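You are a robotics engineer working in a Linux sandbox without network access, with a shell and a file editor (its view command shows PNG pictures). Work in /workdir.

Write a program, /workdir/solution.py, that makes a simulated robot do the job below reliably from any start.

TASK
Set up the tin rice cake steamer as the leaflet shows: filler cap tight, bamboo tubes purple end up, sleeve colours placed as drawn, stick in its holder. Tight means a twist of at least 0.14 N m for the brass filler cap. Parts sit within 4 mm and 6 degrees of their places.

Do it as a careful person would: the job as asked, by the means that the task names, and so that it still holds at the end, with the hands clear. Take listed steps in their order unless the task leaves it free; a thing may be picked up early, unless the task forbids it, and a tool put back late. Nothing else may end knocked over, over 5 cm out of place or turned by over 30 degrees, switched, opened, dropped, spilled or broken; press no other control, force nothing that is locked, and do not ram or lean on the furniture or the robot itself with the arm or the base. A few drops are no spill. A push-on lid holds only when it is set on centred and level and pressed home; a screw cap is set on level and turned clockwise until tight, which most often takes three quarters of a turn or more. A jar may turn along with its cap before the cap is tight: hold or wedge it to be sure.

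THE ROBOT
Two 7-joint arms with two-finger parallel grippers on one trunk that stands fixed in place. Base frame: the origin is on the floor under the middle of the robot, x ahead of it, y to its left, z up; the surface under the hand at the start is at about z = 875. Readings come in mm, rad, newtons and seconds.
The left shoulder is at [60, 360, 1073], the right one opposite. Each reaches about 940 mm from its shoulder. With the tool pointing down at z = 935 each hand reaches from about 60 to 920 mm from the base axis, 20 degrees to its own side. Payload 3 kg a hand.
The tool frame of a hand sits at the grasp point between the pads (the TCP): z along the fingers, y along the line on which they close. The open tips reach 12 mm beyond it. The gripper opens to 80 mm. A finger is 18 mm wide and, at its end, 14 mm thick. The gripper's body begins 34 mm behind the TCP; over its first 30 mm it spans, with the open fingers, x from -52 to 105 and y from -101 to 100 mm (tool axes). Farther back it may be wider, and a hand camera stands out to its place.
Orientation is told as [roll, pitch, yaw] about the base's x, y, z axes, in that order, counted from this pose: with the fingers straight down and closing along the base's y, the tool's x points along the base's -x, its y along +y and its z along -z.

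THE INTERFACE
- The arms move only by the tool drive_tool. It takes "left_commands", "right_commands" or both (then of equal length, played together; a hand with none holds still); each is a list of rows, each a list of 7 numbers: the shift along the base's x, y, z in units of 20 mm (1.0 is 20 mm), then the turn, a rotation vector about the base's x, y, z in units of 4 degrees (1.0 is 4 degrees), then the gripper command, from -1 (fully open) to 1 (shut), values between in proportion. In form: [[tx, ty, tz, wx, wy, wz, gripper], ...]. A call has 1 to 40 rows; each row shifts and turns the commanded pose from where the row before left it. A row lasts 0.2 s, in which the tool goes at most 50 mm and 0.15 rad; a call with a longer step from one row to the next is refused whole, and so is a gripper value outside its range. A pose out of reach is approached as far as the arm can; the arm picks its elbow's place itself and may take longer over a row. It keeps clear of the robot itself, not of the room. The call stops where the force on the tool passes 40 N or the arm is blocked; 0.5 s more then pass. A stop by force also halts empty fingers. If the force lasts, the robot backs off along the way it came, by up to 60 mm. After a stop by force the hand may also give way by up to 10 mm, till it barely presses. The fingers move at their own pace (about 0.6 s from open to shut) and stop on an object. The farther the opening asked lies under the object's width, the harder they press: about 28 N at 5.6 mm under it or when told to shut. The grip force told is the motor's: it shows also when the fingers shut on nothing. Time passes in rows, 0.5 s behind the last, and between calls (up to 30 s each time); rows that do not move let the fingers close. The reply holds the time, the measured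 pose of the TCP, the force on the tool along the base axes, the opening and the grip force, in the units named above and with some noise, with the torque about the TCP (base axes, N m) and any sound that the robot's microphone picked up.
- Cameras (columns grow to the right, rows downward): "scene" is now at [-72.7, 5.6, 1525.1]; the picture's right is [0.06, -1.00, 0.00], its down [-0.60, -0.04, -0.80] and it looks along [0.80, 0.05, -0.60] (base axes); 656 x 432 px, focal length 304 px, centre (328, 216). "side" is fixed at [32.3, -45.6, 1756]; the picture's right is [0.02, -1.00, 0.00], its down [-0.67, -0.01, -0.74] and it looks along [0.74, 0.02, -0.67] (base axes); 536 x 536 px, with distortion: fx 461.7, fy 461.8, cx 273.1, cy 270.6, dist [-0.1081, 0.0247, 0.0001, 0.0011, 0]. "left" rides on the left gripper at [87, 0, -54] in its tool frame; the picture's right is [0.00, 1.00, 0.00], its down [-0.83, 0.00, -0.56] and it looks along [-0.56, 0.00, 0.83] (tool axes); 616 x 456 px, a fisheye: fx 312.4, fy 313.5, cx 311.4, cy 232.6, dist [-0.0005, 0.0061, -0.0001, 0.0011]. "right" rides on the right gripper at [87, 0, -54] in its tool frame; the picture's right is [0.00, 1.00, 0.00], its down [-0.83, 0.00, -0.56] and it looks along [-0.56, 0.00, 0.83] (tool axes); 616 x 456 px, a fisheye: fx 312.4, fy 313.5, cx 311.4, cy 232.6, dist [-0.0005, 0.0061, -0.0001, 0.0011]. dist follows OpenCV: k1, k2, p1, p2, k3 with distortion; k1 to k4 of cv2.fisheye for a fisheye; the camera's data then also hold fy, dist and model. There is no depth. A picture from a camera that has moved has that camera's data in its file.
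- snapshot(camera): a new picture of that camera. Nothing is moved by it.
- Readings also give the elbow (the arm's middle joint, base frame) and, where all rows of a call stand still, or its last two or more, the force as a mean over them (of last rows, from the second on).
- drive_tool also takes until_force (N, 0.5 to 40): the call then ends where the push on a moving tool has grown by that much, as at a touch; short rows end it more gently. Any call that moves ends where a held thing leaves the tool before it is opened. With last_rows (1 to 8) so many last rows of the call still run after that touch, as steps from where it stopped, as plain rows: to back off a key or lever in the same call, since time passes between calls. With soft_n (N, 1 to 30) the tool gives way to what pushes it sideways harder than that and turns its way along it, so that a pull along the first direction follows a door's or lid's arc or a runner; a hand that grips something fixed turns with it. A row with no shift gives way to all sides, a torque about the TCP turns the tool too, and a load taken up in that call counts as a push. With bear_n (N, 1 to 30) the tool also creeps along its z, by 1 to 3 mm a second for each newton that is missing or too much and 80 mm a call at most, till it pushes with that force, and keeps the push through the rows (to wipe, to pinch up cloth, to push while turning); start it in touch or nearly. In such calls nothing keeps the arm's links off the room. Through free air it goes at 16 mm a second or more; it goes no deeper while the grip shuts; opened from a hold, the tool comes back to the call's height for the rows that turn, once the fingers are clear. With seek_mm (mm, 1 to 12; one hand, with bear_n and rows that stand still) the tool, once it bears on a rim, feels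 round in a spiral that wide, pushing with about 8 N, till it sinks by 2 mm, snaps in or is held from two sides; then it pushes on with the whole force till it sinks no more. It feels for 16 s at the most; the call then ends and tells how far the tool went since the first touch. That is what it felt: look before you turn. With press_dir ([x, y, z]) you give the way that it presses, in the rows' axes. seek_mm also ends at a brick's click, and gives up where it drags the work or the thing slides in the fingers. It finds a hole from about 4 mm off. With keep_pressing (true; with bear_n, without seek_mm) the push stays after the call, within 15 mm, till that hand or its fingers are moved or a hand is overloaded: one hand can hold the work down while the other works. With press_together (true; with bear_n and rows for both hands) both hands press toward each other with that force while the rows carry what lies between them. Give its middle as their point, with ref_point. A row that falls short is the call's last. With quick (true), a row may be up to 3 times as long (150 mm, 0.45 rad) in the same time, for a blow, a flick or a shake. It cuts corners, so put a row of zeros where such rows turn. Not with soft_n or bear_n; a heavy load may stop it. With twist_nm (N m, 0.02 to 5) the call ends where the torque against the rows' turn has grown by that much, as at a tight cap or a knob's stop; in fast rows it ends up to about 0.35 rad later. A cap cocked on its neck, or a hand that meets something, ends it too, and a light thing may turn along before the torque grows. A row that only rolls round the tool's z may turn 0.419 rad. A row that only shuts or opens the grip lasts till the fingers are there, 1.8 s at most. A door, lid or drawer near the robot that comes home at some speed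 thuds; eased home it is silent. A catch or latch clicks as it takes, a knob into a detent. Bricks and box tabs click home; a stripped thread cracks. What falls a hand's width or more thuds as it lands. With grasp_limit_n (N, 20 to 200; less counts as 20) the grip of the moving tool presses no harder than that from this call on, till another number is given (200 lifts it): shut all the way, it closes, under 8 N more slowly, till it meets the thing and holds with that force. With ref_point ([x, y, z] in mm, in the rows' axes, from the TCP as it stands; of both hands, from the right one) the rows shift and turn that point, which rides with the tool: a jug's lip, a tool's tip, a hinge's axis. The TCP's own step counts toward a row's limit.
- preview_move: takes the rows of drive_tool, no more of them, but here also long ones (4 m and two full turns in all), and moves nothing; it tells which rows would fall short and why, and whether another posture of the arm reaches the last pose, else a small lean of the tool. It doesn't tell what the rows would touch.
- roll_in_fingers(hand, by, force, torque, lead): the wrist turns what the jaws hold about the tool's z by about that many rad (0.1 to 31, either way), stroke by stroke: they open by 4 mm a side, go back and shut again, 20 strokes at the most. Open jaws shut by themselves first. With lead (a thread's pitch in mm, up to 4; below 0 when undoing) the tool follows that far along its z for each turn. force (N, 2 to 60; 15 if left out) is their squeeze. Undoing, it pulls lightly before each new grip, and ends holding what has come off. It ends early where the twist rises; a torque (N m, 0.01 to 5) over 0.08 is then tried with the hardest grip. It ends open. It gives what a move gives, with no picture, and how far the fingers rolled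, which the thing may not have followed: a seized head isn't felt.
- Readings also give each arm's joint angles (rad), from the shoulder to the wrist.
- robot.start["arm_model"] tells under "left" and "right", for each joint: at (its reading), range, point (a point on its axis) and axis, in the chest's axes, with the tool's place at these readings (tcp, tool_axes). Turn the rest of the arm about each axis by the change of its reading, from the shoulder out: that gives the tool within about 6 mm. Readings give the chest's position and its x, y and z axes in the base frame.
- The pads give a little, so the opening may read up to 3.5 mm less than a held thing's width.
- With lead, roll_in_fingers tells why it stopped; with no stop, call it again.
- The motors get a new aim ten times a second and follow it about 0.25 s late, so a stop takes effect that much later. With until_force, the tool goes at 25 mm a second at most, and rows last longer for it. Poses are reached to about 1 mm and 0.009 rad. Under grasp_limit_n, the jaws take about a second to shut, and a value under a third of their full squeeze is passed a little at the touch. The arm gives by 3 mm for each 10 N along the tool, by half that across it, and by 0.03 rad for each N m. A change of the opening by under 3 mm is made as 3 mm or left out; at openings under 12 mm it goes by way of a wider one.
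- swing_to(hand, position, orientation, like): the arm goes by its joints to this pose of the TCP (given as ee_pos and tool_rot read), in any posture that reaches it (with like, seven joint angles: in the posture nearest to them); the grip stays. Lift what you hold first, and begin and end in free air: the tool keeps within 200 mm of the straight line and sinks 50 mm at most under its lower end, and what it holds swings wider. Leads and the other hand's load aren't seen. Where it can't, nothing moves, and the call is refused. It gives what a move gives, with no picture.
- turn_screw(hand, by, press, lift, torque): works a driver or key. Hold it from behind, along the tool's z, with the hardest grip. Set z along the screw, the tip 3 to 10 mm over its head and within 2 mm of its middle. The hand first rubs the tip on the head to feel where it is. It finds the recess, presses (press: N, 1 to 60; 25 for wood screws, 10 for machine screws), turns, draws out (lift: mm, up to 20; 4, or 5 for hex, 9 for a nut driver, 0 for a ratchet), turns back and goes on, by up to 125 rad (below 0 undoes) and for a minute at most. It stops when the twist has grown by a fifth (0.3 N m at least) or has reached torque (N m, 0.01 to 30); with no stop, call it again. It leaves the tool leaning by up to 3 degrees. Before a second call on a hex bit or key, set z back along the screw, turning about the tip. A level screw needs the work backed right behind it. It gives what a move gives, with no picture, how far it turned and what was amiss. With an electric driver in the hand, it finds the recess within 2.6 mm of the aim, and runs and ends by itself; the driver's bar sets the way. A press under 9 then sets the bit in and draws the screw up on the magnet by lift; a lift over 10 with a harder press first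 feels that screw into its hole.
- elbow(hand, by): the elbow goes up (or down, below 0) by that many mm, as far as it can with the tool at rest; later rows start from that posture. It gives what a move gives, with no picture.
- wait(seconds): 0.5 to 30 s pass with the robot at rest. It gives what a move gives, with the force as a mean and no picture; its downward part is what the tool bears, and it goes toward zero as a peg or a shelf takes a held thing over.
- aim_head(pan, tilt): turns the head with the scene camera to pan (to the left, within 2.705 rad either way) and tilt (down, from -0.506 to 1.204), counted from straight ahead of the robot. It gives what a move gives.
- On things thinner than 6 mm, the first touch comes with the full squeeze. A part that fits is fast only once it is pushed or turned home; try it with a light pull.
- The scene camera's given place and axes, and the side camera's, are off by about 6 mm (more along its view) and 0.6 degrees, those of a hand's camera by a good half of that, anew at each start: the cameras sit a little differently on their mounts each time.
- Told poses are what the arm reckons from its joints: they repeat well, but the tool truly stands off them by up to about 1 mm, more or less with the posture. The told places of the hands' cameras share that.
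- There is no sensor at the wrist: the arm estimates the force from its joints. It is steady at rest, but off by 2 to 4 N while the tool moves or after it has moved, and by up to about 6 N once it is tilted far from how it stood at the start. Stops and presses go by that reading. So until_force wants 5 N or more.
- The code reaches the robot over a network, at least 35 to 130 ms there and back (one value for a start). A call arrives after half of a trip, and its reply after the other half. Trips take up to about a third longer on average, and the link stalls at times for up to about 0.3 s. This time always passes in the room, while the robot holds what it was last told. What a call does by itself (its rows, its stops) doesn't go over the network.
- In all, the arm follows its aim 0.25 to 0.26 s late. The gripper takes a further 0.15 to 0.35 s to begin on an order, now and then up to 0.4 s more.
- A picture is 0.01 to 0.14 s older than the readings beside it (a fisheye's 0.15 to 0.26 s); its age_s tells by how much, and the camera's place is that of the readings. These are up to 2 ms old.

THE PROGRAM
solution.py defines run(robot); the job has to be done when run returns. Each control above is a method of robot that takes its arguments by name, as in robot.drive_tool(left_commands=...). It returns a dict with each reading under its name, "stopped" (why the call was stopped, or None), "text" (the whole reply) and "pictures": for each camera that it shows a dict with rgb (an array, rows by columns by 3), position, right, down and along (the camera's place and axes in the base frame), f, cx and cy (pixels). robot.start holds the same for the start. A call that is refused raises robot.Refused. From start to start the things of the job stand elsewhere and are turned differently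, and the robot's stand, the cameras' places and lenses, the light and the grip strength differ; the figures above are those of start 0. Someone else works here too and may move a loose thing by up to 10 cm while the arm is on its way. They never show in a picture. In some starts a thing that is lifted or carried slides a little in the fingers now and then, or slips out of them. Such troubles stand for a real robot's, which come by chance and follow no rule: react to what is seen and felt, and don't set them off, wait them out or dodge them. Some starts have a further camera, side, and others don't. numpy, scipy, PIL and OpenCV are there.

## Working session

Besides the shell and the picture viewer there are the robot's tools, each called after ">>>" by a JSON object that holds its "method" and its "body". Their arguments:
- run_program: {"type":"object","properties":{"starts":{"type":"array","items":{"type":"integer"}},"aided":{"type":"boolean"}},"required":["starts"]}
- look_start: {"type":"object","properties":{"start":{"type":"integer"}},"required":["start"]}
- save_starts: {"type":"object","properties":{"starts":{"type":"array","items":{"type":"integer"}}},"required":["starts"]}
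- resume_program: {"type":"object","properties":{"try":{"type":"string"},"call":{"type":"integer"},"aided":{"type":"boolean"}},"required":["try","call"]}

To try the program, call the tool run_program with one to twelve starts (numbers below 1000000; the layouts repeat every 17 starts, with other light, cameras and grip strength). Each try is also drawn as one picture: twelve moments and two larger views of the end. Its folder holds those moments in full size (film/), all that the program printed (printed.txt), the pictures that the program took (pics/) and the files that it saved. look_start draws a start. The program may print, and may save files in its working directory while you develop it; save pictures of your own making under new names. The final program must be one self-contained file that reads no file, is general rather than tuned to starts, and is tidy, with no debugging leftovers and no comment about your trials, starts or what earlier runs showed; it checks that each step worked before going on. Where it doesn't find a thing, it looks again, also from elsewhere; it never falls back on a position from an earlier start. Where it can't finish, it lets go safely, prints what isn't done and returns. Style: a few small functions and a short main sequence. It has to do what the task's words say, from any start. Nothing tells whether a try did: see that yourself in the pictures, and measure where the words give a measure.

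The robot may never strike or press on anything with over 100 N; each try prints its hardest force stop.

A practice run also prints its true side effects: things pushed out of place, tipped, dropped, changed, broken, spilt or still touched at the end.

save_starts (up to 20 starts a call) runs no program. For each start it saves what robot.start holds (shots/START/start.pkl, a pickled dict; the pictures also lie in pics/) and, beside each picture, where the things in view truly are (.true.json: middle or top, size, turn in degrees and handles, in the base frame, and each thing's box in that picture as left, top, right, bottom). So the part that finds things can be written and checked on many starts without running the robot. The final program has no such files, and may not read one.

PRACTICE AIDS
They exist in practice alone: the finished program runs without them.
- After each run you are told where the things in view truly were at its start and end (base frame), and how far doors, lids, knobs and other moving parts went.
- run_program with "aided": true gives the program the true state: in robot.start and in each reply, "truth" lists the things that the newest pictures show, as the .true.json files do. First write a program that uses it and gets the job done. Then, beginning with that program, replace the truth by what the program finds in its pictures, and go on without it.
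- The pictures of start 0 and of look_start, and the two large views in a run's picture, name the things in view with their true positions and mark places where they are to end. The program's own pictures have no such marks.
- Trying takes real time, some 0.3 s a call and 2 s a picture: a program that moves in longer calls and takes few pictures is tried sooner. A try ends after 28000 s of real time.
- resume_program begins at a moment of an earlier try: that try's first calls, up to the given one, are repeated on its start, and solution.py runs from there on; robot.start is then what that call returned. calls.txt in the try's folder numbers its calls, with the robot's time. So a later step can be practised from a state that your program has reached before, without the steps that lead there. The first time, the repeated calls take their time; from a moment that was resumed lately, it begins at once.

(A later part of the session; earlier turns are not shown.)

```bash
        hand = self.right if name == 'stick' else self.left
        self.refresh()
        if name == 'lid':
            self.measure_boiler()
        elif hand is self.left and self.things[name].at[1] < self.spare[1] - 110:
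            self.pass_over(name)
        try:
            self.pick(hand, name)
            self.insert(hand, name)
        except Mishap as mishap:
            print(name, mishap)
            self.clear_hands()
        if not self.in_place(name):
            raise Mishap('it is not in its place')
        self.fitted.append(name)
        if name == 'lid':
            self.things['lid'].at[2], self.things['lid'].axes = self.seat('lid').at[2], turned(UP * self.things['lid'].heading)
            self.things.update(pipe=self.seat('pipe'), holder=self.seat('holder'))

    def hold_boiler(self):
        """Take the boiler by the stick's holder, and give the point from which the hand came in."""
        hand, attitude = self.right, (self.things['boiler'].heading + 50, 45)
        view = self.look_at(hand, self.things['holder'].at, attitude[0], 210, lean=20)
        if not self.sight([view], 'holder', 8, LEVEL):
            raise Mishap('the holder is not where it was')
        at = self.things['holder'].at - polar(4, attitude[0]) - 14 * UP
        back = at - 80 * tool_axes(attitude)[:, 2]
        hand.open(36)
        self.travel(hand, back, attitude)
        return at, back

    def twist(self):
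        """Turn on slowly and give the torque that the cap bears, as the difference that letting go makes."""
        hand = self.left
        hand.move(hand.at, hand.attitude - (16, 0), turn=2, rest=5, twist_nm=1)
        torque = hand.read('wrist_torque')[2]
        hand.open(38)
        hand.move(hand.at, rest=4)
        return torque - hand.read('wrist_torque')[2]

    def tighten(self):
        """Screw the cap down stroke by stroke while the right hand keeps the boiler from turning."""
        hand, lean, torques = self.left, 12, []
        holder, back = self.hold_boiler()
        try:
            if self.right.move(holder, step=8, until_force=10):
                raise Mishap('the fingers met the boiler')
            self.right.grip(17)
            hand.open(38)
            self.travel(hand, self.things['cap'].at + 85 * UP, (55, lean), alone=False)
            if not self.sight([hand.look()], 'cap', 8, LOOSE):
                raise Mishap('the cap is not where it was')
            at = self.things['cap'].point(32 * UP) * FLAT + UP * (self.things['pipe'].at[2] + 21)
            hand.move(at + 30 * UP)
            for _ in range(20):
                if hand.move(at, (55, lean), step=8, turn=8, rest=2, until_force=10 if hand.at[2] > at[2] + 10 else 25):
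                    raise Mishap('the fingers met something')
                hand.grip(31)
                if torques and torques[-1] > .12 or hand.move(at - .7 * UP, (-65, lean), rest=1, twist_nm=.3):
                    torques.append(self.twist())
                    if len(torques) > 1 and min(torques[-2:]) > .12 and np.mean(torques[-2:]) > .19:
                        break
                else:
                    hand.open(38)
            else:
                raise Mishap('it does not get tight')
        finally:
            hand.open(max(38, hand.opening))
            hand.move(hand.at + 60 * UP * (hand.at[2] < 1100), step=15, rest=1)
            self.right.open(36)
            self.right.move(back, step=15)
        self.seats['cap'] = ('pipe', (0, 0, -11))
        if not self.in_place('cap'):
            raise Mishap('it is not screwed down')

    def attempt(self, title, step, *arguments):
        """Carry out a step, beginning it anew after a mishap, and tell whether it was done."""
        for _ in range(TRIES):
            try:
                step(*arguments)
                return True
            except (Mishap, self.robot.Refused) as mishap:
                print(f'{title}: {mishap}')
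                self.clear_hands()
        return False


def steps(job):
    yield 'find the parts', job.survey
    yield 'read the leaflet', job.read_leaflet
    yield 'put on the lid', job.install, 'lid'
    yield 'put on the cap', job.install, 'cap'
    yield 'tighten the cap', job.tighten
    for name in (*TUBES, *(name for name in job.seats if name.endswith('sleeve')), 'stick'):
        yield f'put in the {name}', job.install, name


def run(robot):
    job = Job(robot)
    for title, *step in steps(job):
        if not job.attempt(title, *step):
            print(f'Not done: {title}, and all that follows it.')
            break
    else:
        print('The steamer is set up.')
    job.park(job.left)
    job.park(job.right)
E
cat > dev/tail.py <<'E'


# ---- dev logging
import sys, time, json, pickle, traceback
np.set_printoptions(precision=1, suppress=True, linewidth=200)
_D = dict(truth=[], n=0, job=None, looks=[])
_HALF = {'lid': 17, 'cap': 16, 'tube': 75, 'sleeve': 35, 'stick': 87.5}
def _kind(shape):
    for n, s in SHAPES.items():
        if s is shape: return n.split()[-1]
    return 'rim'
def _err(thing):
    k = _kind(thing.shape); T = [t for t in _D['truth'] if k in t['name']]
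    if not T or k not in (*_HALF, 'boiler'): return ''
    mid = thing.point(UP * _HALF.get(k, 60)); t = min(T, key=lambda t: norm(mid - t['centre']))
    return f"ERR {mid - t['centre']} tt {t['tilt']}" + (f" dyaw {wrapped(thing.heading - (t['yaw'] or 0) - 90):.1f}" if thing.shape.keyed else '')
_look = Hand.look
def look(self):
    r = self.robot.snapshot(camera=self.side); _D['truth'] = r.get('truth', []); _D['n'] += 1
    v = View(r['pictures'][self.side], self.mount); v.n = _D['n']
    _D['looks'].append(dict(n=v.n, hand=self.side, cam=list(map(float, v.picture['position'])), mount=self.mount.tolist(), tcp=self.at.tolist(), att=self.attitude.tolist(), caller=[f.name for f in traceback.extract_stack()[-5:-1]],
        things={n: (t.at.tolist(), t.axes.tolist()) for n, t in _D['job'].things.items()}, truth=[{k: t.get(k) for k in ('name', 'centre', 'yaw', 'tilt', 'foot_top_z')} for t in _D['truth']]))
    json.dump(_D['looks'], open('log.json', 'w'))
    return v
Hand.look = look
_detect = detect
def detect(views, shape, around, radius, turns, give, others=()):
    least, shape.least = shape.least, -1; t0 = time.process_time()
    thing = _detect(views, shape, around, radius, turns, give, others); shape.least = least
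    score = np.mean([v.likeness(thing, others) for v in views]) if thing else 0
    print(f"   SEE {_kind(shape)} #{views[0].n} {_D['job'] and [h.side for h in (_D['job'].left, _D['job'].right) if h.mount is views[0].mount][0]} r{radius} {score:.2f}{'' if score >= least else ' LOW'} by {sys._getframe(2).f_code.co_name}", thing and f"{thing.at} d{thing.at - around if radius < 30 else ''} tilt {thing.tilt:.1f} {_err(thing)}", f'{time.process_time() - t0:.1f}s')
    return thing if score >= least else None
_move = Hand.move
def move(self, to, attitude=None, **k):
    try: return _move(self, to, attitude, **k)
    finally:
        st = self.reply['stopped']
        if st or 'out of reach' in self.reply['text'] or norm(self.read('ee_pos') - to) > 1.6:
            print('   STOP' if st else '   SHORT', self.side, sys._getframe(1).f_code.co_name, self.read('ee_pos'), 'to', np.array(to), self.attitude, 'F', self.read('ft_force'), 'w', self.read('width'), (st or '')[:45], '' if st else self.reply[self.side + '_joint angles'])
Hand.move = move
def _wrap(name, after):
    f = getattr(Job, name)
    def g(self, *a, **k):
        try: r = f(self, *a, **k)
        except Mishap as m: print(f'  MISHAP {name}: {m}'); raise
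        after(self, r, *a); return r
    setattr(Job, name, g)
_wrap('check_load', lambda j, r, h, v: print(f"   LOAD {_kind(h.load.shape)} #{v.n} {h.side} {v.likeness(h.load)[0]:.2f} tcp in thing {h.load.local(h.at) @ turned(UP * (h.attitude[0] - h.load.heading))} tilt {h.load.tilt:.1f} w {h.read('width')}", _err(h.load)))
_wrap('choose', lambda j, r, h, o, rise, things, op: print('   CHOOSE', h.side, r[0], np.array(r[1]), f'room {h.room(*r, things, op):.1f} stretch {h.stretch(r[0] + rise * UP, r[1]):.0f}'))
_wrap('calibrate', lambda j, r, h: print('   MOUNT', h.side, h.mount * [1, 1, 1, 10, 10, 10], j.things['lid'].at, _err(j.things['lid'])))
_wrap('twist', lambda j, r: print(f'   TORQUE {r:.2f}', j.left.attitude))
_wrap('read_leaflet', lambda j, r: print('   COLOURS', [(n, s[0]) for n, s in j.seats.items() if 'sleeve' in n]))
_wrap('park', lambda j, r, h: abs(h.read('joint angles')[[0, 2]]).sum() > 1.2 and print('   POSTURE', h.side, h.reply[h.side + '_joint angles']))
_attempt = Job.attempt
def attempt(self, title, *a):
    _D['job'] = self; print('STEP', title, max(h.reply['clock'] for h in (self.left, self.right)), f'cpu {time.process_time():.0f}'); return _attempt(self, title, *a)
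Job.attempt = attempt
_run = run
def run(robot):
    out = sys.stdout; sys.stdout = open('out.txt', 'w', buffering=1)
    try: _run(robot)
    except Exception: traceback.print_exc(file=sys.stdout)
    sys.stdout = out; lines = [l.strip() for l in open('out.txt')]
    print([l[:70] for l in lines if l[:4] in ('put ', 'tigh', 'find', 'read', 'Not ', 'The ', 'Whil')][-6:], lines[-1][:100])
E
cat > dev/build <<'E'
#!/bin/sh
cd /workdir; cat dev/main.py dev/tail.py > solution.py; dev/py -c "import solution" && wc -l dev/main.py
E
chmod +x dev/build; cat dev/py; dev/build; dev/py -c "
import pickle
for i in range(17):
    s=pickle.load(open(f'/workdir/shots/{i}/start.pkl','rb')); print(s['chest position'],s['left_ee_pos'],s['right_ee_pos'])"
```

```text
#!/bin/bash
PYTHONPATH=/workdir/dev:/workdir:$PYTHONPATH exec python3 "$@"
770 dev/main.py
[0.0, 0.0, 1073.1] [621.2, 223.7, 1233.7] [587.3, -364.4, 1208.0]
[0.1, 0.0, 1073.1] [643.2, 161.2, 1198.5] [545.0, -327.3, 1252.8]
[-0.0, 0.1, 1073.2] [593.2, 171.4, 1210.6] [569.8, -270.0, 1263.9]
[-0.0, -0.1, 1073.0] [579.1, 140.3, 1240.1] [580.9, -302.1, 1186.8]
[-0.1, -0.0, 1073.0] [463.2, 143.6, 1254.5] [449.9, -346.4, 1237.7]
[0.1, 0.1, 1073.1] [609.0, 209.7, 1176.0] [542.9, -259.6, 1178.0]
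[0.2, -0.0, 1072.8] [500.2, 134.7, 1192.9] [471.8, -208.4, 1243.7]
[0.0, -0.2, 1073.1] [504.8, 191.8, 1188.9] [497.8, -311.1, 1251.8]
[0.1, 0.1, 1073.0] [553.7, 196.8, 1199.4] [490.1, -236.6, 1256.5]
[-0.1, -0.1, 1073.0] [617.9, 144.7, 1254.2] [523.6, -331.1, 1175.0]
[-0.0, -0.0, 1073.0] [544.0, 77.2, 1265.6] [431.2, -286.5, 1165.8]
[-0.1, 0.2, 1073.1] [478.2, 81.9, 1255.7] [445.7, -324.9, 1218.6]
[0.1, -0.2, 1073.1] [589.6, 193.4, 1202.2] [515.0, -299.0, 1247.1]
[-0.1, 0.1, 1073.0] [477.6, 85.6, 1218.5] [567.3, -389.0, 1234.8]
[0.1, 0.0, 1073.0] [477.0, 91.3, 1262.4] [458.8, -379.5, 1173.2]
[-0.1, -0.0, 1072.9] [500.2, 154.8, 1227.5] [477.9, -348.0, 1166.7]
[0.0, -0.1, 1072.9] [520.4, 188.9, 1191.6] [595.8, -281.8, 1187.0]
```

```bash
cd /workdir; cat dev/build; cat dev/tail.py; sed -n 1,400p dev/main.py
```

```text
#!/bin/sh
cd /workdir; cat dev/main.py dev/tail.py > solution.py; dev/py -c "import solution" && wc -l dev/main.py


# ---- dev logging
import sys, time, json, pickle, traceback
np.set_printoptions(precision=1, suppress=True, linewidth=200)
_D = dict(truth=[], n=0, job=None, looks=[])
_HALF = {'lid': 17, 'cap': 16, 'tube': 75, 'sleeve': 35, 'stick': 87.5}
def _kind(shape):
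    for n, s in SHAPES.items():
        if s is shape: return n.split()[-1]
    return 'rim'
def _err(thing):
    k = _kind(thing.shape); T = [t for t in _D['truth'] if k in t['name']]
    if not T or k not in (*_HALF, 'boiler'): return ''
    mid = thing.point(UP * _HALF.get(k, 60)); t = min(T, key=lambda t: norm(mid - t['centre']))
    return f"ERR {mid - t['centre']} tt {t['tilt']}" + (f" dyaw {wrapped(thing.heading - (t['yaw'] or 0) - 90):.1f}" if thing.shape.keyed else '')
_look = Hand.look
def look(self):
    r = self.robot.snapshot(camera=self.side); _D['truth'] = r.get('truth', []); _D['n'] += 1
    v = View(r['pictures'][self.side], self.mount); v.n = _D['n']
    _D['looks'].append(dict(n=v.n, hand=self.side, cam=list(map(float, v.picture['position'])), mount=self.mount.tolist(), tcp=self.at.tolist(), att=self.attitude.tolist(), caller=[f.name for f in traceback.extract_stack()[-5:-1]],
        things={n: (t.at.tolist(), t.axes.tolist()) for n, t in _D['job'].things.items()}, truth=[{k: t.get(k) for k in ('name', 'centre', 'yaw', 'tilt', 'foot_top_z')} for t in _D['truth']]))
    json.dump(_D['looks'], open('log.json', 'w'))
    return v
Hand.look = look
_detect = detect
def detect(views, shape, around, radius, turns, give, others=()):
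    least, shape.least = shape.least, -1; t0 = time.process_time()
    thing = _detect(views, shape, around, radius, turns, give, others); shape.least = least
    score = np.mean([v.likeness(thing, others) for v in views]) if thing else 0
    print(f"   SEE {_kind(shape)} #{views[0].n} {_D['job'] and [h.side for h in (_D['job'].left, _D['job'].right) if h.mount is views[0].mount][0]} r{radius} {score:.2f}{'' if score >= least else ' LOW'} by {sys._getframe(2).f_code.co_name}", thing and f"{thing.at} d{thing.at - around if radius < 30 else ''} tilt {thing.tilt:.1f} {_err(thing)}", f'{time.process_time() - t0:.1f}s')
    return thing if score >= least else None
_move = Hand.move
def move(self, to, attitude=None, **k):
    try: return _move(self, to, attitude, **k)
    finally:
        st = self.reply['stopped']
        if st or 'out of reach' in self.reply['text'] or norm(self.read('ee_pos') - to) > 1.6:
            print('   STOP' if st else '   SHORT', self.side, sys._getframe(1).f_code.co_name, self.read('ee_pos'), 'to', np.array(to), self.attitude, 'F', self.read('ft_force'), 'w', self.read('width'), (st or '')[:45], '' if st else self.reply[self.side + '_joint angles'])
Hand.move = move
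def _wrap(name, after):
    f = getattr(Job, name)
    def g(self, *a, **k):
        try: r = f(self, *a, **k)
        except Mishap as m: print(f'  MISHAP {name}: {m}'); raise
        after(self, r, *a); return r
    setattr(Job, name, g)
_wrap('check_load', lambda j, r, h, v: print(f"   LOAD {_kind(h.load.shape)} #{v.n} {h.side} {v.likeness(h.load)[0]:.2f} tcp in thing {h.load.local(h.at) @ turned(UP * (h.attitude[0] - h.load.heading))} tilt {h.load.tilt:.1f} w {h.read('width')}", _err(h.load)))
_wrap('choose', lambda j, r, h, o, rise, things, op: print('   CHOOSE', h.side, r[0], np.array(r[1]), f'room {h.room(*r, things, op):.1f} stretch {h.stretch(r[0] + rise * UP, r[1]):.0f}'))
_wrap('calibrate', lambda j, r, h: print('   MOUNT', h.side, h.mount * [1, 1, 1, 10, 10, 10], j.things['lid'].at, _err(j.things['lid'])))
_wrap('twist', lambda j, r: print(f'   TORQUE {r:.2f}', j.left.attitude))
_wrap('read_leaflet', lambda j, r: print('   COLOURS', [(n, s[0]) for n, s in j.seats.items() if 'sleeve' in n]))
_wrap('park', lambda j, r, h: abs(h.read('joint angles')[[0, 2]]).sum() > 1.2 and print('   POSTURE', h.side, h.reply[h.side + '_joint angles']))
_attempt = Job.attempt
def attempt(self, title, *a):
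    _D['job'] = self; print('STEP', title, max(h.reply['clock'] for h in (self.left, self.right)), f'cpu {time.process_time():.0f}'); return _attempt(self, title, *a)
Job.attempt = attempt
_run = run
def run(robot):
    out = sys.stdout; sys.stdout = open('out.txt', 'w', buffering=1)
    try: _run(robot)
    except Exception: traceback.print_exc(file=sys.stdout)
    sys.stdout = out; lines = [l.strip() for l in open('out.txt')]
    print([l[:70] for l in lines if l[:4] in ('put ', 'tigh', 'find', 'read', 'Not ', 'The ', 'Whil')][-6:], lines[-1][:100])
"""Set up the rice cake steamer as its leaflet shows: lid, filler cap, tubes, sleeves, stick.

Parts are found by matching models made of circles and cylinders to the hand cameras' pictures.
The right hand passes parts to the left one by way of the spot that the lid leaves free on the tray.
Lengths are in mm and angles in degrees. A hand's attitude is its (heading, forward lean).
"""
from dataclasses import dataclass, replace
from itertools import product

import cv2
import numpy as np
from numpy.linalg import norm
from scipy.spatial.transform import Rotation

UP, FLAT = np.array([0., 0., 1.]), np.array([1., 1., 0.])
COUNTER, TRAY = 875, 881
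TRIES = 8


class Mishap(Exception):
    """Something did not go as planned; the step may be tried again."""


def polar(radius, angle):
    angle = np.radians(angle)
    return radius * np.stack([np.cos(angle), np.sin(angle), 0 * angle], -1)


def turned(vector):
    return Rotation.from_rotvec(np.asarray(vector, float), degrees=True).as_matrix()


def turn_between(old, new):
    return Rotation.from_matrix(new @ old.T).as_rotvec(degrees=True)


def bearing(vector):
    return np.degrees(np.arctan2(vector[1], vector[0]))


def wrapped(angle):
    return (angle + 180) % 360 - 180


def unit(vectors):
    return vectors / (norm(vectors, axis=-1, keepdims=True) + 1e-12)


def grid(radius, step):
    line = np.arange(-(radius // step), radius // step + 1) * step
    return np.array([(x, y, 0.) for x in line for y in line])


def box(*sides, step):
    lines = [np.linspace(low, high, int((high - low) / step) + 2) for low, high in sides]
    return np.array(list(product(*lines)))


# ---------------------------------------------------------------- the parts

@dataclass(eq=False)
class Shape:
    """A part in its own frame: the origin is the middle of its foot, z points up along it."""
    solids: list = ()       # cylinders: x, y, radius, bottom, top, radius of the bore
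    rings: list = ()        # circles that show as edges: x, y, radius, z
    paint: list = ()        # circles that show in a colour: x, y, radius, z, colour
    bulk: list = ()         # more cylinders, only to keep clear of
    matt: bool = True       # whether the sides of the cylinders show as edges
    keyed: bool = False     # whether its heading matters
    least: float = .42      # the likeness from which it counts as seen
    grip: tuple = ()        # height of the grip, width there, leans of the hand


SOCKETS = [polar(50, angle)[:2] for angle in (65, -65, 180)]
PIPE_AT, HOLDER_AT = polar(55, 0)[:2], polar(96.5, -130)[:2]
SCALE = .415                # of the leaflet's view from above

BOILER = Shape([(0, 0, 79.5, 0, 105, 77.5), (*PIPE_AT, 8.7, 20, 118, 0), (*HOLDER_AT, 8.2, 25, 83, 0)],
               [(0, 0, 76.7, 105.8), (0, 0, 79.9, 105), (*PIPE_AT, 5.5, 120), (*HOLDER_AT, 5.7, 84)],
               [(0, 0, 76, 85, 'tin'), (*PIPE_AT, 3, 105, 'warm')],
               [(0, y, 30, 0, 93, 0) for y in (-90, 90)], keyed=True)
PIPE = Shape([(0, 0, 8.7, -11, -3, 0)], [(0, 0, 5.5, 0)], [(0, 0, 7, -2, 'warm')])
HOLDER = Shape([(0, 0, 8.2, -59, -1, 0)], [(0, 0, 5.7, 0)], [(0, 0, 2, 0, 'dark')], matt=False)
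LID = Shape([(0, 0, 82.6, 8.5, 10, 0)] + [(*at, 19, 10, 34, 18) for at in SOCKETS],
            [(0, 0, 82.6, 10.1), (*PIPE_AT, 9.9, 10.3)]
            + [(*at, *ring) for at in SOCKETS for ring in ((15.9, 32.3), (19.2, 33.3), (4.7, 10.6))],
            [(0, 0, 74, 10, 'tin')], [(0, 0, 77, 0, 10, 0)], matt=False, keyed=True, grip=(26, 39, (10, 20)))
CAP = Shape([(0, 0, 15.9, 1, 31, 0)], [(0, 0, 15.5, 31.8), (0, 0, 15.7, .8)], [(0, 0, 10, 32, 'brass')],
            grip=(27, 31, (12, 0, 24, 36)))
TUBE = Shape([(0, 0, 15, 2, 148, 11)], [(0, 0, 13.7, 150.1), (0, 0, 11, 150.2), (0, 0, 14.8, 1)],
             [(0, 0, 5, 145, 'purple'), (0, 0, 12.5, 148, 'warm'), (0, 0, 8, 60, 'warm')], grip=(132, 30, (20, 30)))
SLEEVES = {colour: Shape([(0, 0, 20.5, 1, 70, 18.5)],
                         [(0, 0, 20.4, 69.8), (0, 0, 15.7, 68.5), (0, 0, 20.5, 61), (0, 0, 20.8, 9.7), (0, 0, 20.4, .8)],
                         [(0, 0, 18.8, 68, colour)], grip=(64, 40, (20, 30))) for colour in ('red', 'blue', 'yellow')}
STICK = Shape([(0, 0, 4, 2, 139, 0), (0, 0, 7.8, 142, 174, 0)], [(0, 0, 7.2, 174.9), (0, 0, 7.4, 141), (0, 0, 3.6, .5)],
              [(0, 0, 3, 146, 'brown'), (0, 0, 3, 172, 'warm'), (0, 0, 1, 110, 'warm')], least=.3, grip=(159, 15, (28, 38)))
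LEAFLET = Shape([], [(0, 0, 34.5, 0), (*SCALE * PIPE_AT, 6.7, 0)] + [(*SCALE * at, 8.7, 0) for at in SOCKETS],
                [(*SCALE * PIPE_AT, 3, 0, 'warm')] + [(*SCALE * at, 1.5, 0, 'purple') for at in SOCKETS],
                [(x, y, 35, -120, 0, 0) for x in range(-40, 215, 35) for y in range(-30, 200, 55)], least=.3)
TUBES = ['left tube', 'right tube', 'front tube']
SHAPES = {'boiler': BOILER, 'leaflet': LEAFLET, 'pipe': PIPE, 'holder': HOLDER, 'lid': LID, **dict.fromkeys(TUBES, TUBE),
          **{colour + ' sleeve': shape for colour, shape in SLEEVES.items()}, 'cap': CAP, 'stick': STICK}
PARTS = [name for name, shape in SHAPES.items() if shape.grip]

# The least and the most hue, saturation and brightness; white has the brightness 1.
COLOURS = {'tin': ((-30, 0, 0), (330, .3, 9)), 'dark': ((-30, 0, 0), (330, 1, .35)), 'warm': ((20, .35, 0), (50, 1, 9)),
< truncated lines 203-232 >
...pe.bulk]).T
        u, v, w = self.local(points).T[..., None]
        return np.maximum(np.hypot(u - x, v - y) - radius, np.maximum(w - top, bottom - w)).min()

    def hides(self, points, eye):
        """Tell for each point whether this thing is in its way to the eye."""
        points = self.local(points)
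        rays, hidden = unit(self.local(eye) - points) + 1e-9, np.zeros(len(points), bool)
        for x, y, radius, bottom, top, bore in self.shape.solids:
            off, flat = points[:, :2] - (x, y), (rays[:, :2] ** 2).sum(1)
            nearest = -(off * rays[:, :2]).sum(1) / flat
            miss = (off ** 2).sum(1) - flat * nearest ** 2
            half = np.sqrt(np.maximum((radius - .4) ** 2 - miss, 0) / flat)
            ends = np.sort((np.array([[bottom + .3], [top - .3]]) - points[:, 2]) / rays[:, 2], 0)
            enters, leaves = np.maximum(nearest - half, ends[0]).clip(0), np.minimum(nearest + half, ends[1])
            hidden |= (enters < leaves) & (miss + flat * np.maximum(nearest - enters, leaves - nearest) ** 2 > bore ** 2)
        return hidden

    def outline(self, eye, others=(), gap=2.5):
        """Give points on the edges that the eye can see, and the way that the edge runs at each."""
        points, ways = [], []
        for x, y, radius, z in self.shape.rings:
            angles = np.linspace(0, 360, int(25 * radius ** .5 / gap), endpoint=False)
            points.append((x, y, z) + polar(radius, angles))
            ways.append(polar(1, angles + 90))
        for (x, y, radius, bottom, top, _), side in product(self.shape.solids if self.shape.matt else (), (-1, 1)):
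            sight = self.local(eye)[:2] - (x, y)
            if norm(sight) > radius:
                heights = np.arange(bottom + 2, top - 1, 1.5 * gap)[:, None]
                angle = bearing(sight) + side * np.degrees(np.arccos(radius / norm(sight)))
                points.append((x, y, 0) + polar(radius, angle) + heights * UP)
                ways.append(0 * heights + UP)
        points, ways = self.point(np.vstack(points)), np.vstack(ways) @ self.axes.T
        seen = ~np.any([thing.hides(points, eye) for thing in (self, *others)], 0)
        return points[seen], ways[seen]


# ---------------------------------------------------------------- seeing

def sample(image, pixels):
    return cv2.remap(image, pixels.astype(np.float32), None, cv2.INTER_LINEAR)


class View:
    """A hand camera's picture. mount is the shift and turn by which the camera sits off its told place."""

    def __init__(self, picture, mount):
        self.picture, self.mount = picture, mount
        self.told = Rotation.from_matrix([picture[axis] for axis in ('right', 'down', 'along')]).as_matrix()
        rgb = picture['rgb'].astype(np.float32)
        white = rgb[rgb.min(2) >= np.percentile(rgb.min(2), 70)].mean(0)
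        self.rgb = cv2.GaussianBlur(rgb / white, (0, 0), .7)
        across, down = (cv2.Sobel(self.rgb, -1, *order, scale=1 / 8) for order in ((1, 0), (0, 1)))
        grain = np.dstack([(across ** 2 - down ** 2).sum(2), 2 * (across * down).sum(2)])
        self.grain = cv2.GaussianBlur(grain / ((across ** 2 + down ** 2).sum(2, keepdims=True) + .02 ** 2), (0, 0), 1)
        hsv = cv2.cvtColor(self.rgb, cv2.COLOR_RGB2HSV)
        hsv[..., 0] = (hsv[..., 0] + 30) % 360 - 30
        self.masks = {colour: cv2.inRange(hsv, *bounds) for colour, bounds in COLOURS.items()}

    @property
    def eye(self):
        return self.picture['position'] + self.mount[:3] @ self.told

    def project(self, points):
        lens, ahead = self.picture, (points - self.eye) @ (self.told.T @ turned(self.mount[3:]))
        aside = np.hypot(ahead[..., 0], ahead[..., 1]) + 1e-9
        angle = np.arctan2(aside, ahead[..., 2])
        scale = angle * np.polyval([*lens['dist'][::-1], 1], angle ** 2) / aside
        return ahead[..., :2] * scale[..., None] * (lens['f'], lens['fy']) + (lens['cx'], lens['cy'])

    def shows(self, pixels):
        return ((pixels > 4) & (pixels < np.array(self.rgb.shape[1::-1]) - 5)).all(-1)

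    def normals(self, points, ways):
        return unit(self.project(points + .1 * ways) - self.project(points))[:, ::-1] * (1, -1)

    def edges(self, pixels, normals, reach):
        """Tell how far along each normal the best edge lies, and how plain it is."""
        steps = np.arange(-reach - .5, reach + .6, .5)
        line = sample(self.rgb, pixels[:, None] + steps[:, None] * normals[:, None])
        slope, steps = norm(line[:, 2:] - line[:, :-2], axis=2), steps[2:-2]
        before, here, after = slope[:, :-2], slope[:, 1:-1], slope[:, 2:]
        peaks = (here > before) * (here >= after) * np.sqrt(here) * np.exp(-(steps / reach) ** 2)
        best = np.arange(len(pixels)), peaks.argmax(1)
        shift = steps[best[1]] + .25 * (before - after)[best] / np.minimum((before - 2 * here + after)[best], -1e-9)
        found = (peaks[best] > 0) & self.shows(pixels)
        return found * shift, found * here[best] ** 2 / (here[best] ** 2 + .04 ** 2)

    def misfit(self, thing, others, reach):
        """Give for each point of the outline: how it follows the thing and the mount, its miss, its weight."""
        points, ways = thing.outline(self.eye, others)
        if not len(points):
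            return np.zeros((0, 14))
        pixels, normals = self.project(points), self.normals(points, ways)
        slope = np.stack([((self.project(points + step) - pixels) * normals).sum(1) * 10 for step in .1 * np.eye(3)], 1)
        return np.column_stack([slope, np.radians(np.cross(points - thing.at, slope)), -slope @ self.told.T,
                                -np.radians(np.cross(points - self.eye, slope)) @ self.told.T,
                                *self.edges(pixels, normals, reach)])

    def likeness(self, thing, others=(), shifts=np.zeros((1, 3))):
        """Rate, up to 1, how well edges and colours agree with the thing at each of the shifts."""
        points, ways = thing.outline(self.eye, others, gap=4)
        if not len(points):
            return np.zeros(len(shifts))
        x, y = self.normals(points, ways).T
        score = (sample(self.grain, self.project(points + shifts[:, None])) * np.c_[x * x - y * y, 2 * x * y]).sum((1, 2))
        score /= max(len(points), .4 * len(thing.outline(self.eye, gap=4)[0]) if others else 0)
        for x, y, radius, z, colour in thing.shape.paint:
            if colour != 'purple' or unit(thing.local(self.eye) - (x, y, z))[2] > .3:
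                points = thing.point((x, y, z) + polar(radius, np.arange(0, 360, 30))) + shifts[:, None]
                score *= np.minimum(1, .2 + sample(self.masks[colour], self.project(points)).mean(1) / 200)
        return score


def fit(views, thing, give, others=(), reaches=(6, 4, 3, 2.5, 2.5), mount_give=(0,) * 6):
    """Move the thing, and with mount_give the camera too, till its outline lies on the pictures' edges."""
    give, total = np.r_[give, mount_give], np.zeros(12)
    for reach in reaches:
        table = np.vstack([view.misfit(thing, others, reach) for view in views])
        rows, misses, step = table[:, :12] * give, table[:, 12], np.zeros(12)
        for scale in np.linspace(1, .25, 6) * reach:
            weighted = rows.T * table[:, 13] / (2 + 2 * ((misses - rows @ step) / scale) ** 2) ** 2
            step = np.linalg.solve(weighted @ rows + np.eye(12), weighted @ misses - total)
        total += step
        step *= give
        thing.at, thing.axes = thing.at + step[:3], turned(step[3:6]) @ thing.axes
        views[0].mount += step[6:]


def detect(views, shape, around, radius, turns, give, others=()):
    """Find a shape within a radius of a point, turned in one of the given ways, or give None."""
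    shifts, guesses, found = grid(min(radius, 25), 2), [], []
    for cell, axes in product(around + grid(radius + 24, 50), turns):
        thing = Thing(shape, cell, axes)
        if views[0].shows(views[0].project(thing.point(UP * shape.rings[0][3]))):
            scores = views[0].likeness(thing, others if radius <= 25 else (), shifts)
            guesses.append((scores.max(), Thing(shape, cell + shifts[scores.argmax()], axes)))
    for _, thing in sorted(guesses, key=lambda guess: -guess[0])[:12]:
        if all(norm(thing.at - other.at) > 20 for other in others if other.shape is shape):
            fit(views, thing, give, others)
            found.append((np.mean([view.likeness(thing, others) for view in views]), thing))
    score, thing = max(found, key=lambda guess: guess[0], default=(0, None))
    return thing if score >= shape.least else None


def discover(views, shape, around, others):
    """Find a shape anywhere near a point, at its height, or give None."""
    if shape is LEAFLET:
        turns = [turned(UP * heading) @ turned((0, -60, 0)) for heading in (-12, 0, 12)]
        return detect(views, shape, around, 300, turns, (5, 5, 3, 3, 3, 3))
    if not shape.keyed:
        return detect(views, shape, around, 300, [np.eye(3)], LOOSE, others)
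    rim = replace(shape, solids=shape.solids[:1], rings=shape.rings[:1], paint=shape.paint[:1])
    rim = detect(views, rim, around, 300, [np.eye(3)], LOOSE)
    return rim and detect(views, shape, rim.at, 3, [turned(UP * heading) for heading in range(0, 360, 5)], LOOSE)


# ---------------------------------------------------------------- moving

DOWN = np.diag([-1., 1., -1.])
CAMERA, GAZE = np.array([87., 0., -54.]), unit(np.array([-.4, 0., 1.]))
BODY = np.vstack([box((-32, 32), (-102, 102), (-90, -34), step=14), box((32, 105), (-16, 16), (-75, -34), step=14),
                  box((-55, 55), (-55, 55), (-260, -100), step=40)])
FINGER = np.vstack([box((-9, 9), (0, 14), (-8, 12), step=10), box((-10, 10), (8, 26), (-34, -18), step=10)])
STRETCH = 700               # of the arm from its shoulder, less the wrist's offset


def tool_axes(attitude):
    return turned(UP * attitude[0]) @ turned((0, -attitude[1], 0)) @ DOWN


class Hand:
    """An arm with its gripper and camera. at, attitude and axes are its commanded pose."""

    def __init__(self, robot, side):
        self.robot, self.side, self.reply = robot, side, robot.start
        outward = 1 if side == 'left' else -1
        self.shoulder = np.array(robot.start['chest position']) + (60, 360 * outward, 0)
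        self.home = np.array([520., 380 * outward, 1210])
        self.mount, self.attitude, self.opening = np.zeros(6), np.zeros(2), 80
        self.load = self.hold = self.origin = None
        self.take_pose()

    def read(self, name):
        return np.array(self.reply[f'{self.side}_{name}'], float)

    def take_pose(self):
        self.at = self.read('ee_pos')
        self.axes = Rotation.from_euler('xyz', self.read('tool_rot')).as_matrix() @ DOWN
        heading = self.attitude[0] + wrapped(bearing(self.axes[:, 1]) - 90 - self.attitude[0])
        self.attitude = np.array([heading, bearing((-self.axes[2, 2], self.axes[:, 2] @ polar(1, heading)))])

    def commands(self, rows):
        return {self.side + '_commands': [[*map(float, row), 1 - self.opening / 40] for row in rows]}

    def plan(self, to, attitude, step=35, turn=7):
        askew, swing = turn_between(tool_axes(self.attitude), self.axes), attitude - self.attitude
        shares = np.linspace(0, 1, int(max(norm(to - self.at) / step, (abs(swing).sum() + norm(askew)) / turn)) + 2)
        axes = [turned(askew * (1 - share)) @ tool_axes(self.attitude + share * swing) for share in shares]
        return [[*(to - self.at) * shares[1] / 20, *turn_between(old, new) / 4] for old, new in zip(axes, axes[1:])]

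    def move(self, to, attitude=None, step=35, turn=7, rest=3, **guard):
        """Go straight to a pose. With a guard, tell whether a touch ended the move."""
        attitude = self.attitude if attitude is None else np.array(attitude, float)
        rows = self.plan(to, attitude, step, turn) + [[0] * 6] * rest
        for first in range(0, len(rows), 40):
            self.reply = self.robot.drive_tool(**self.commands(rows[first:first + 40]), **guard)
            if self.reply['stopped']:
                break
        stopped, short = self.reply['stopped'], 'out of reach' in self.reply['text'] and norm(self.read('ee_pos') - to) > 2
        self.at, self.attitude, self.axes = np.array(to, float), attitude, tool_axes(attitude)
        if stopped or short or norm(self.read('ee_pos') - to) > 1.6:
            self.take_pose()
        if self.load:
            self.load.at, self.load.axes = self.at + self.axes @ self.hold.at, self.axes @ self.hold.axes
            if 'left the tool' in (stopped or '') or self.read('width') < self.load.shape.grip[1] - 6:
                self.load = None
                raise Mishap('it slipped out of the fingers')
        if (stopped and not guard) or (short and not stopped):
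            raise Mishap(f'the {self.side} arm did not get through')
        return bool(stopped)

    def open(self, opening):
        self.opening, self.load = opening, None
        self.reply = self.robot.drive_tool(**self.commands([[0] * 6]))

    def grip(self, width):
        self.open(0)
        if abs(self.read('width') - width) > 4:
            self.open(width + 14)
            raise Mishap('the fingers missed it')

    def carry(self, thing):
        """Note how a thing sits in the fingers."""
        self.load, self.hold = thing, Thing(thing.shape, (thing.at - self.at) @ self.axes, self.axes.T @ thing.axes)

    def look(self):
        return View(self.robot.snapshot(camera=self.side)['pictures'][self.side], self.mount)

    def stretch(self, at, attitude):
        along = tool_axes(attitude)[:, 2]
        wrist = at - 207 * along - self.shoulder
        return np.hypot(wrist @ along, norm(np.cross(wrist, along)) - 88)

    def reaches(self, high, low, attitude):
        rows = self.plan(high, np.array(attitude, float), 80, 15) + [[*(low - high) / 20, 0, 0, 0]]
        return 'fall short' not in self.robot.preview_move(**self.commands(rows))['text']

    def room(self, at, attitude, things, opening=None):
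        """Tell how far the hand would be from the things and the tray; with no opening given, its load too."""
        finger = FINGER + (0, (opening or self.read('width')) / 2, 0)
        points = [BODY, finger, finger * (1, -1, 1)]
        if self.load and not opening:
            points += [self.hold.point((x, y, z) + polar(radius, np.arange(0, 360, 30)))
                       for x, y, radius, bottom, top, _ in (*self.load.shape.solids, *self.load.shape.bulk) for z in (bottom, top)]
        points = at + np.vstack(points) @ tool_axes(attitude).T
        return min([points[:, 2].min() - TRAY] + [thing.distance(points) for thing in things])


# ---------------------------------------------------------------- the job

class Job:
    """What is known of the counter, and the moves that build the steamer on it."""

    def __init__(self, robot):
```

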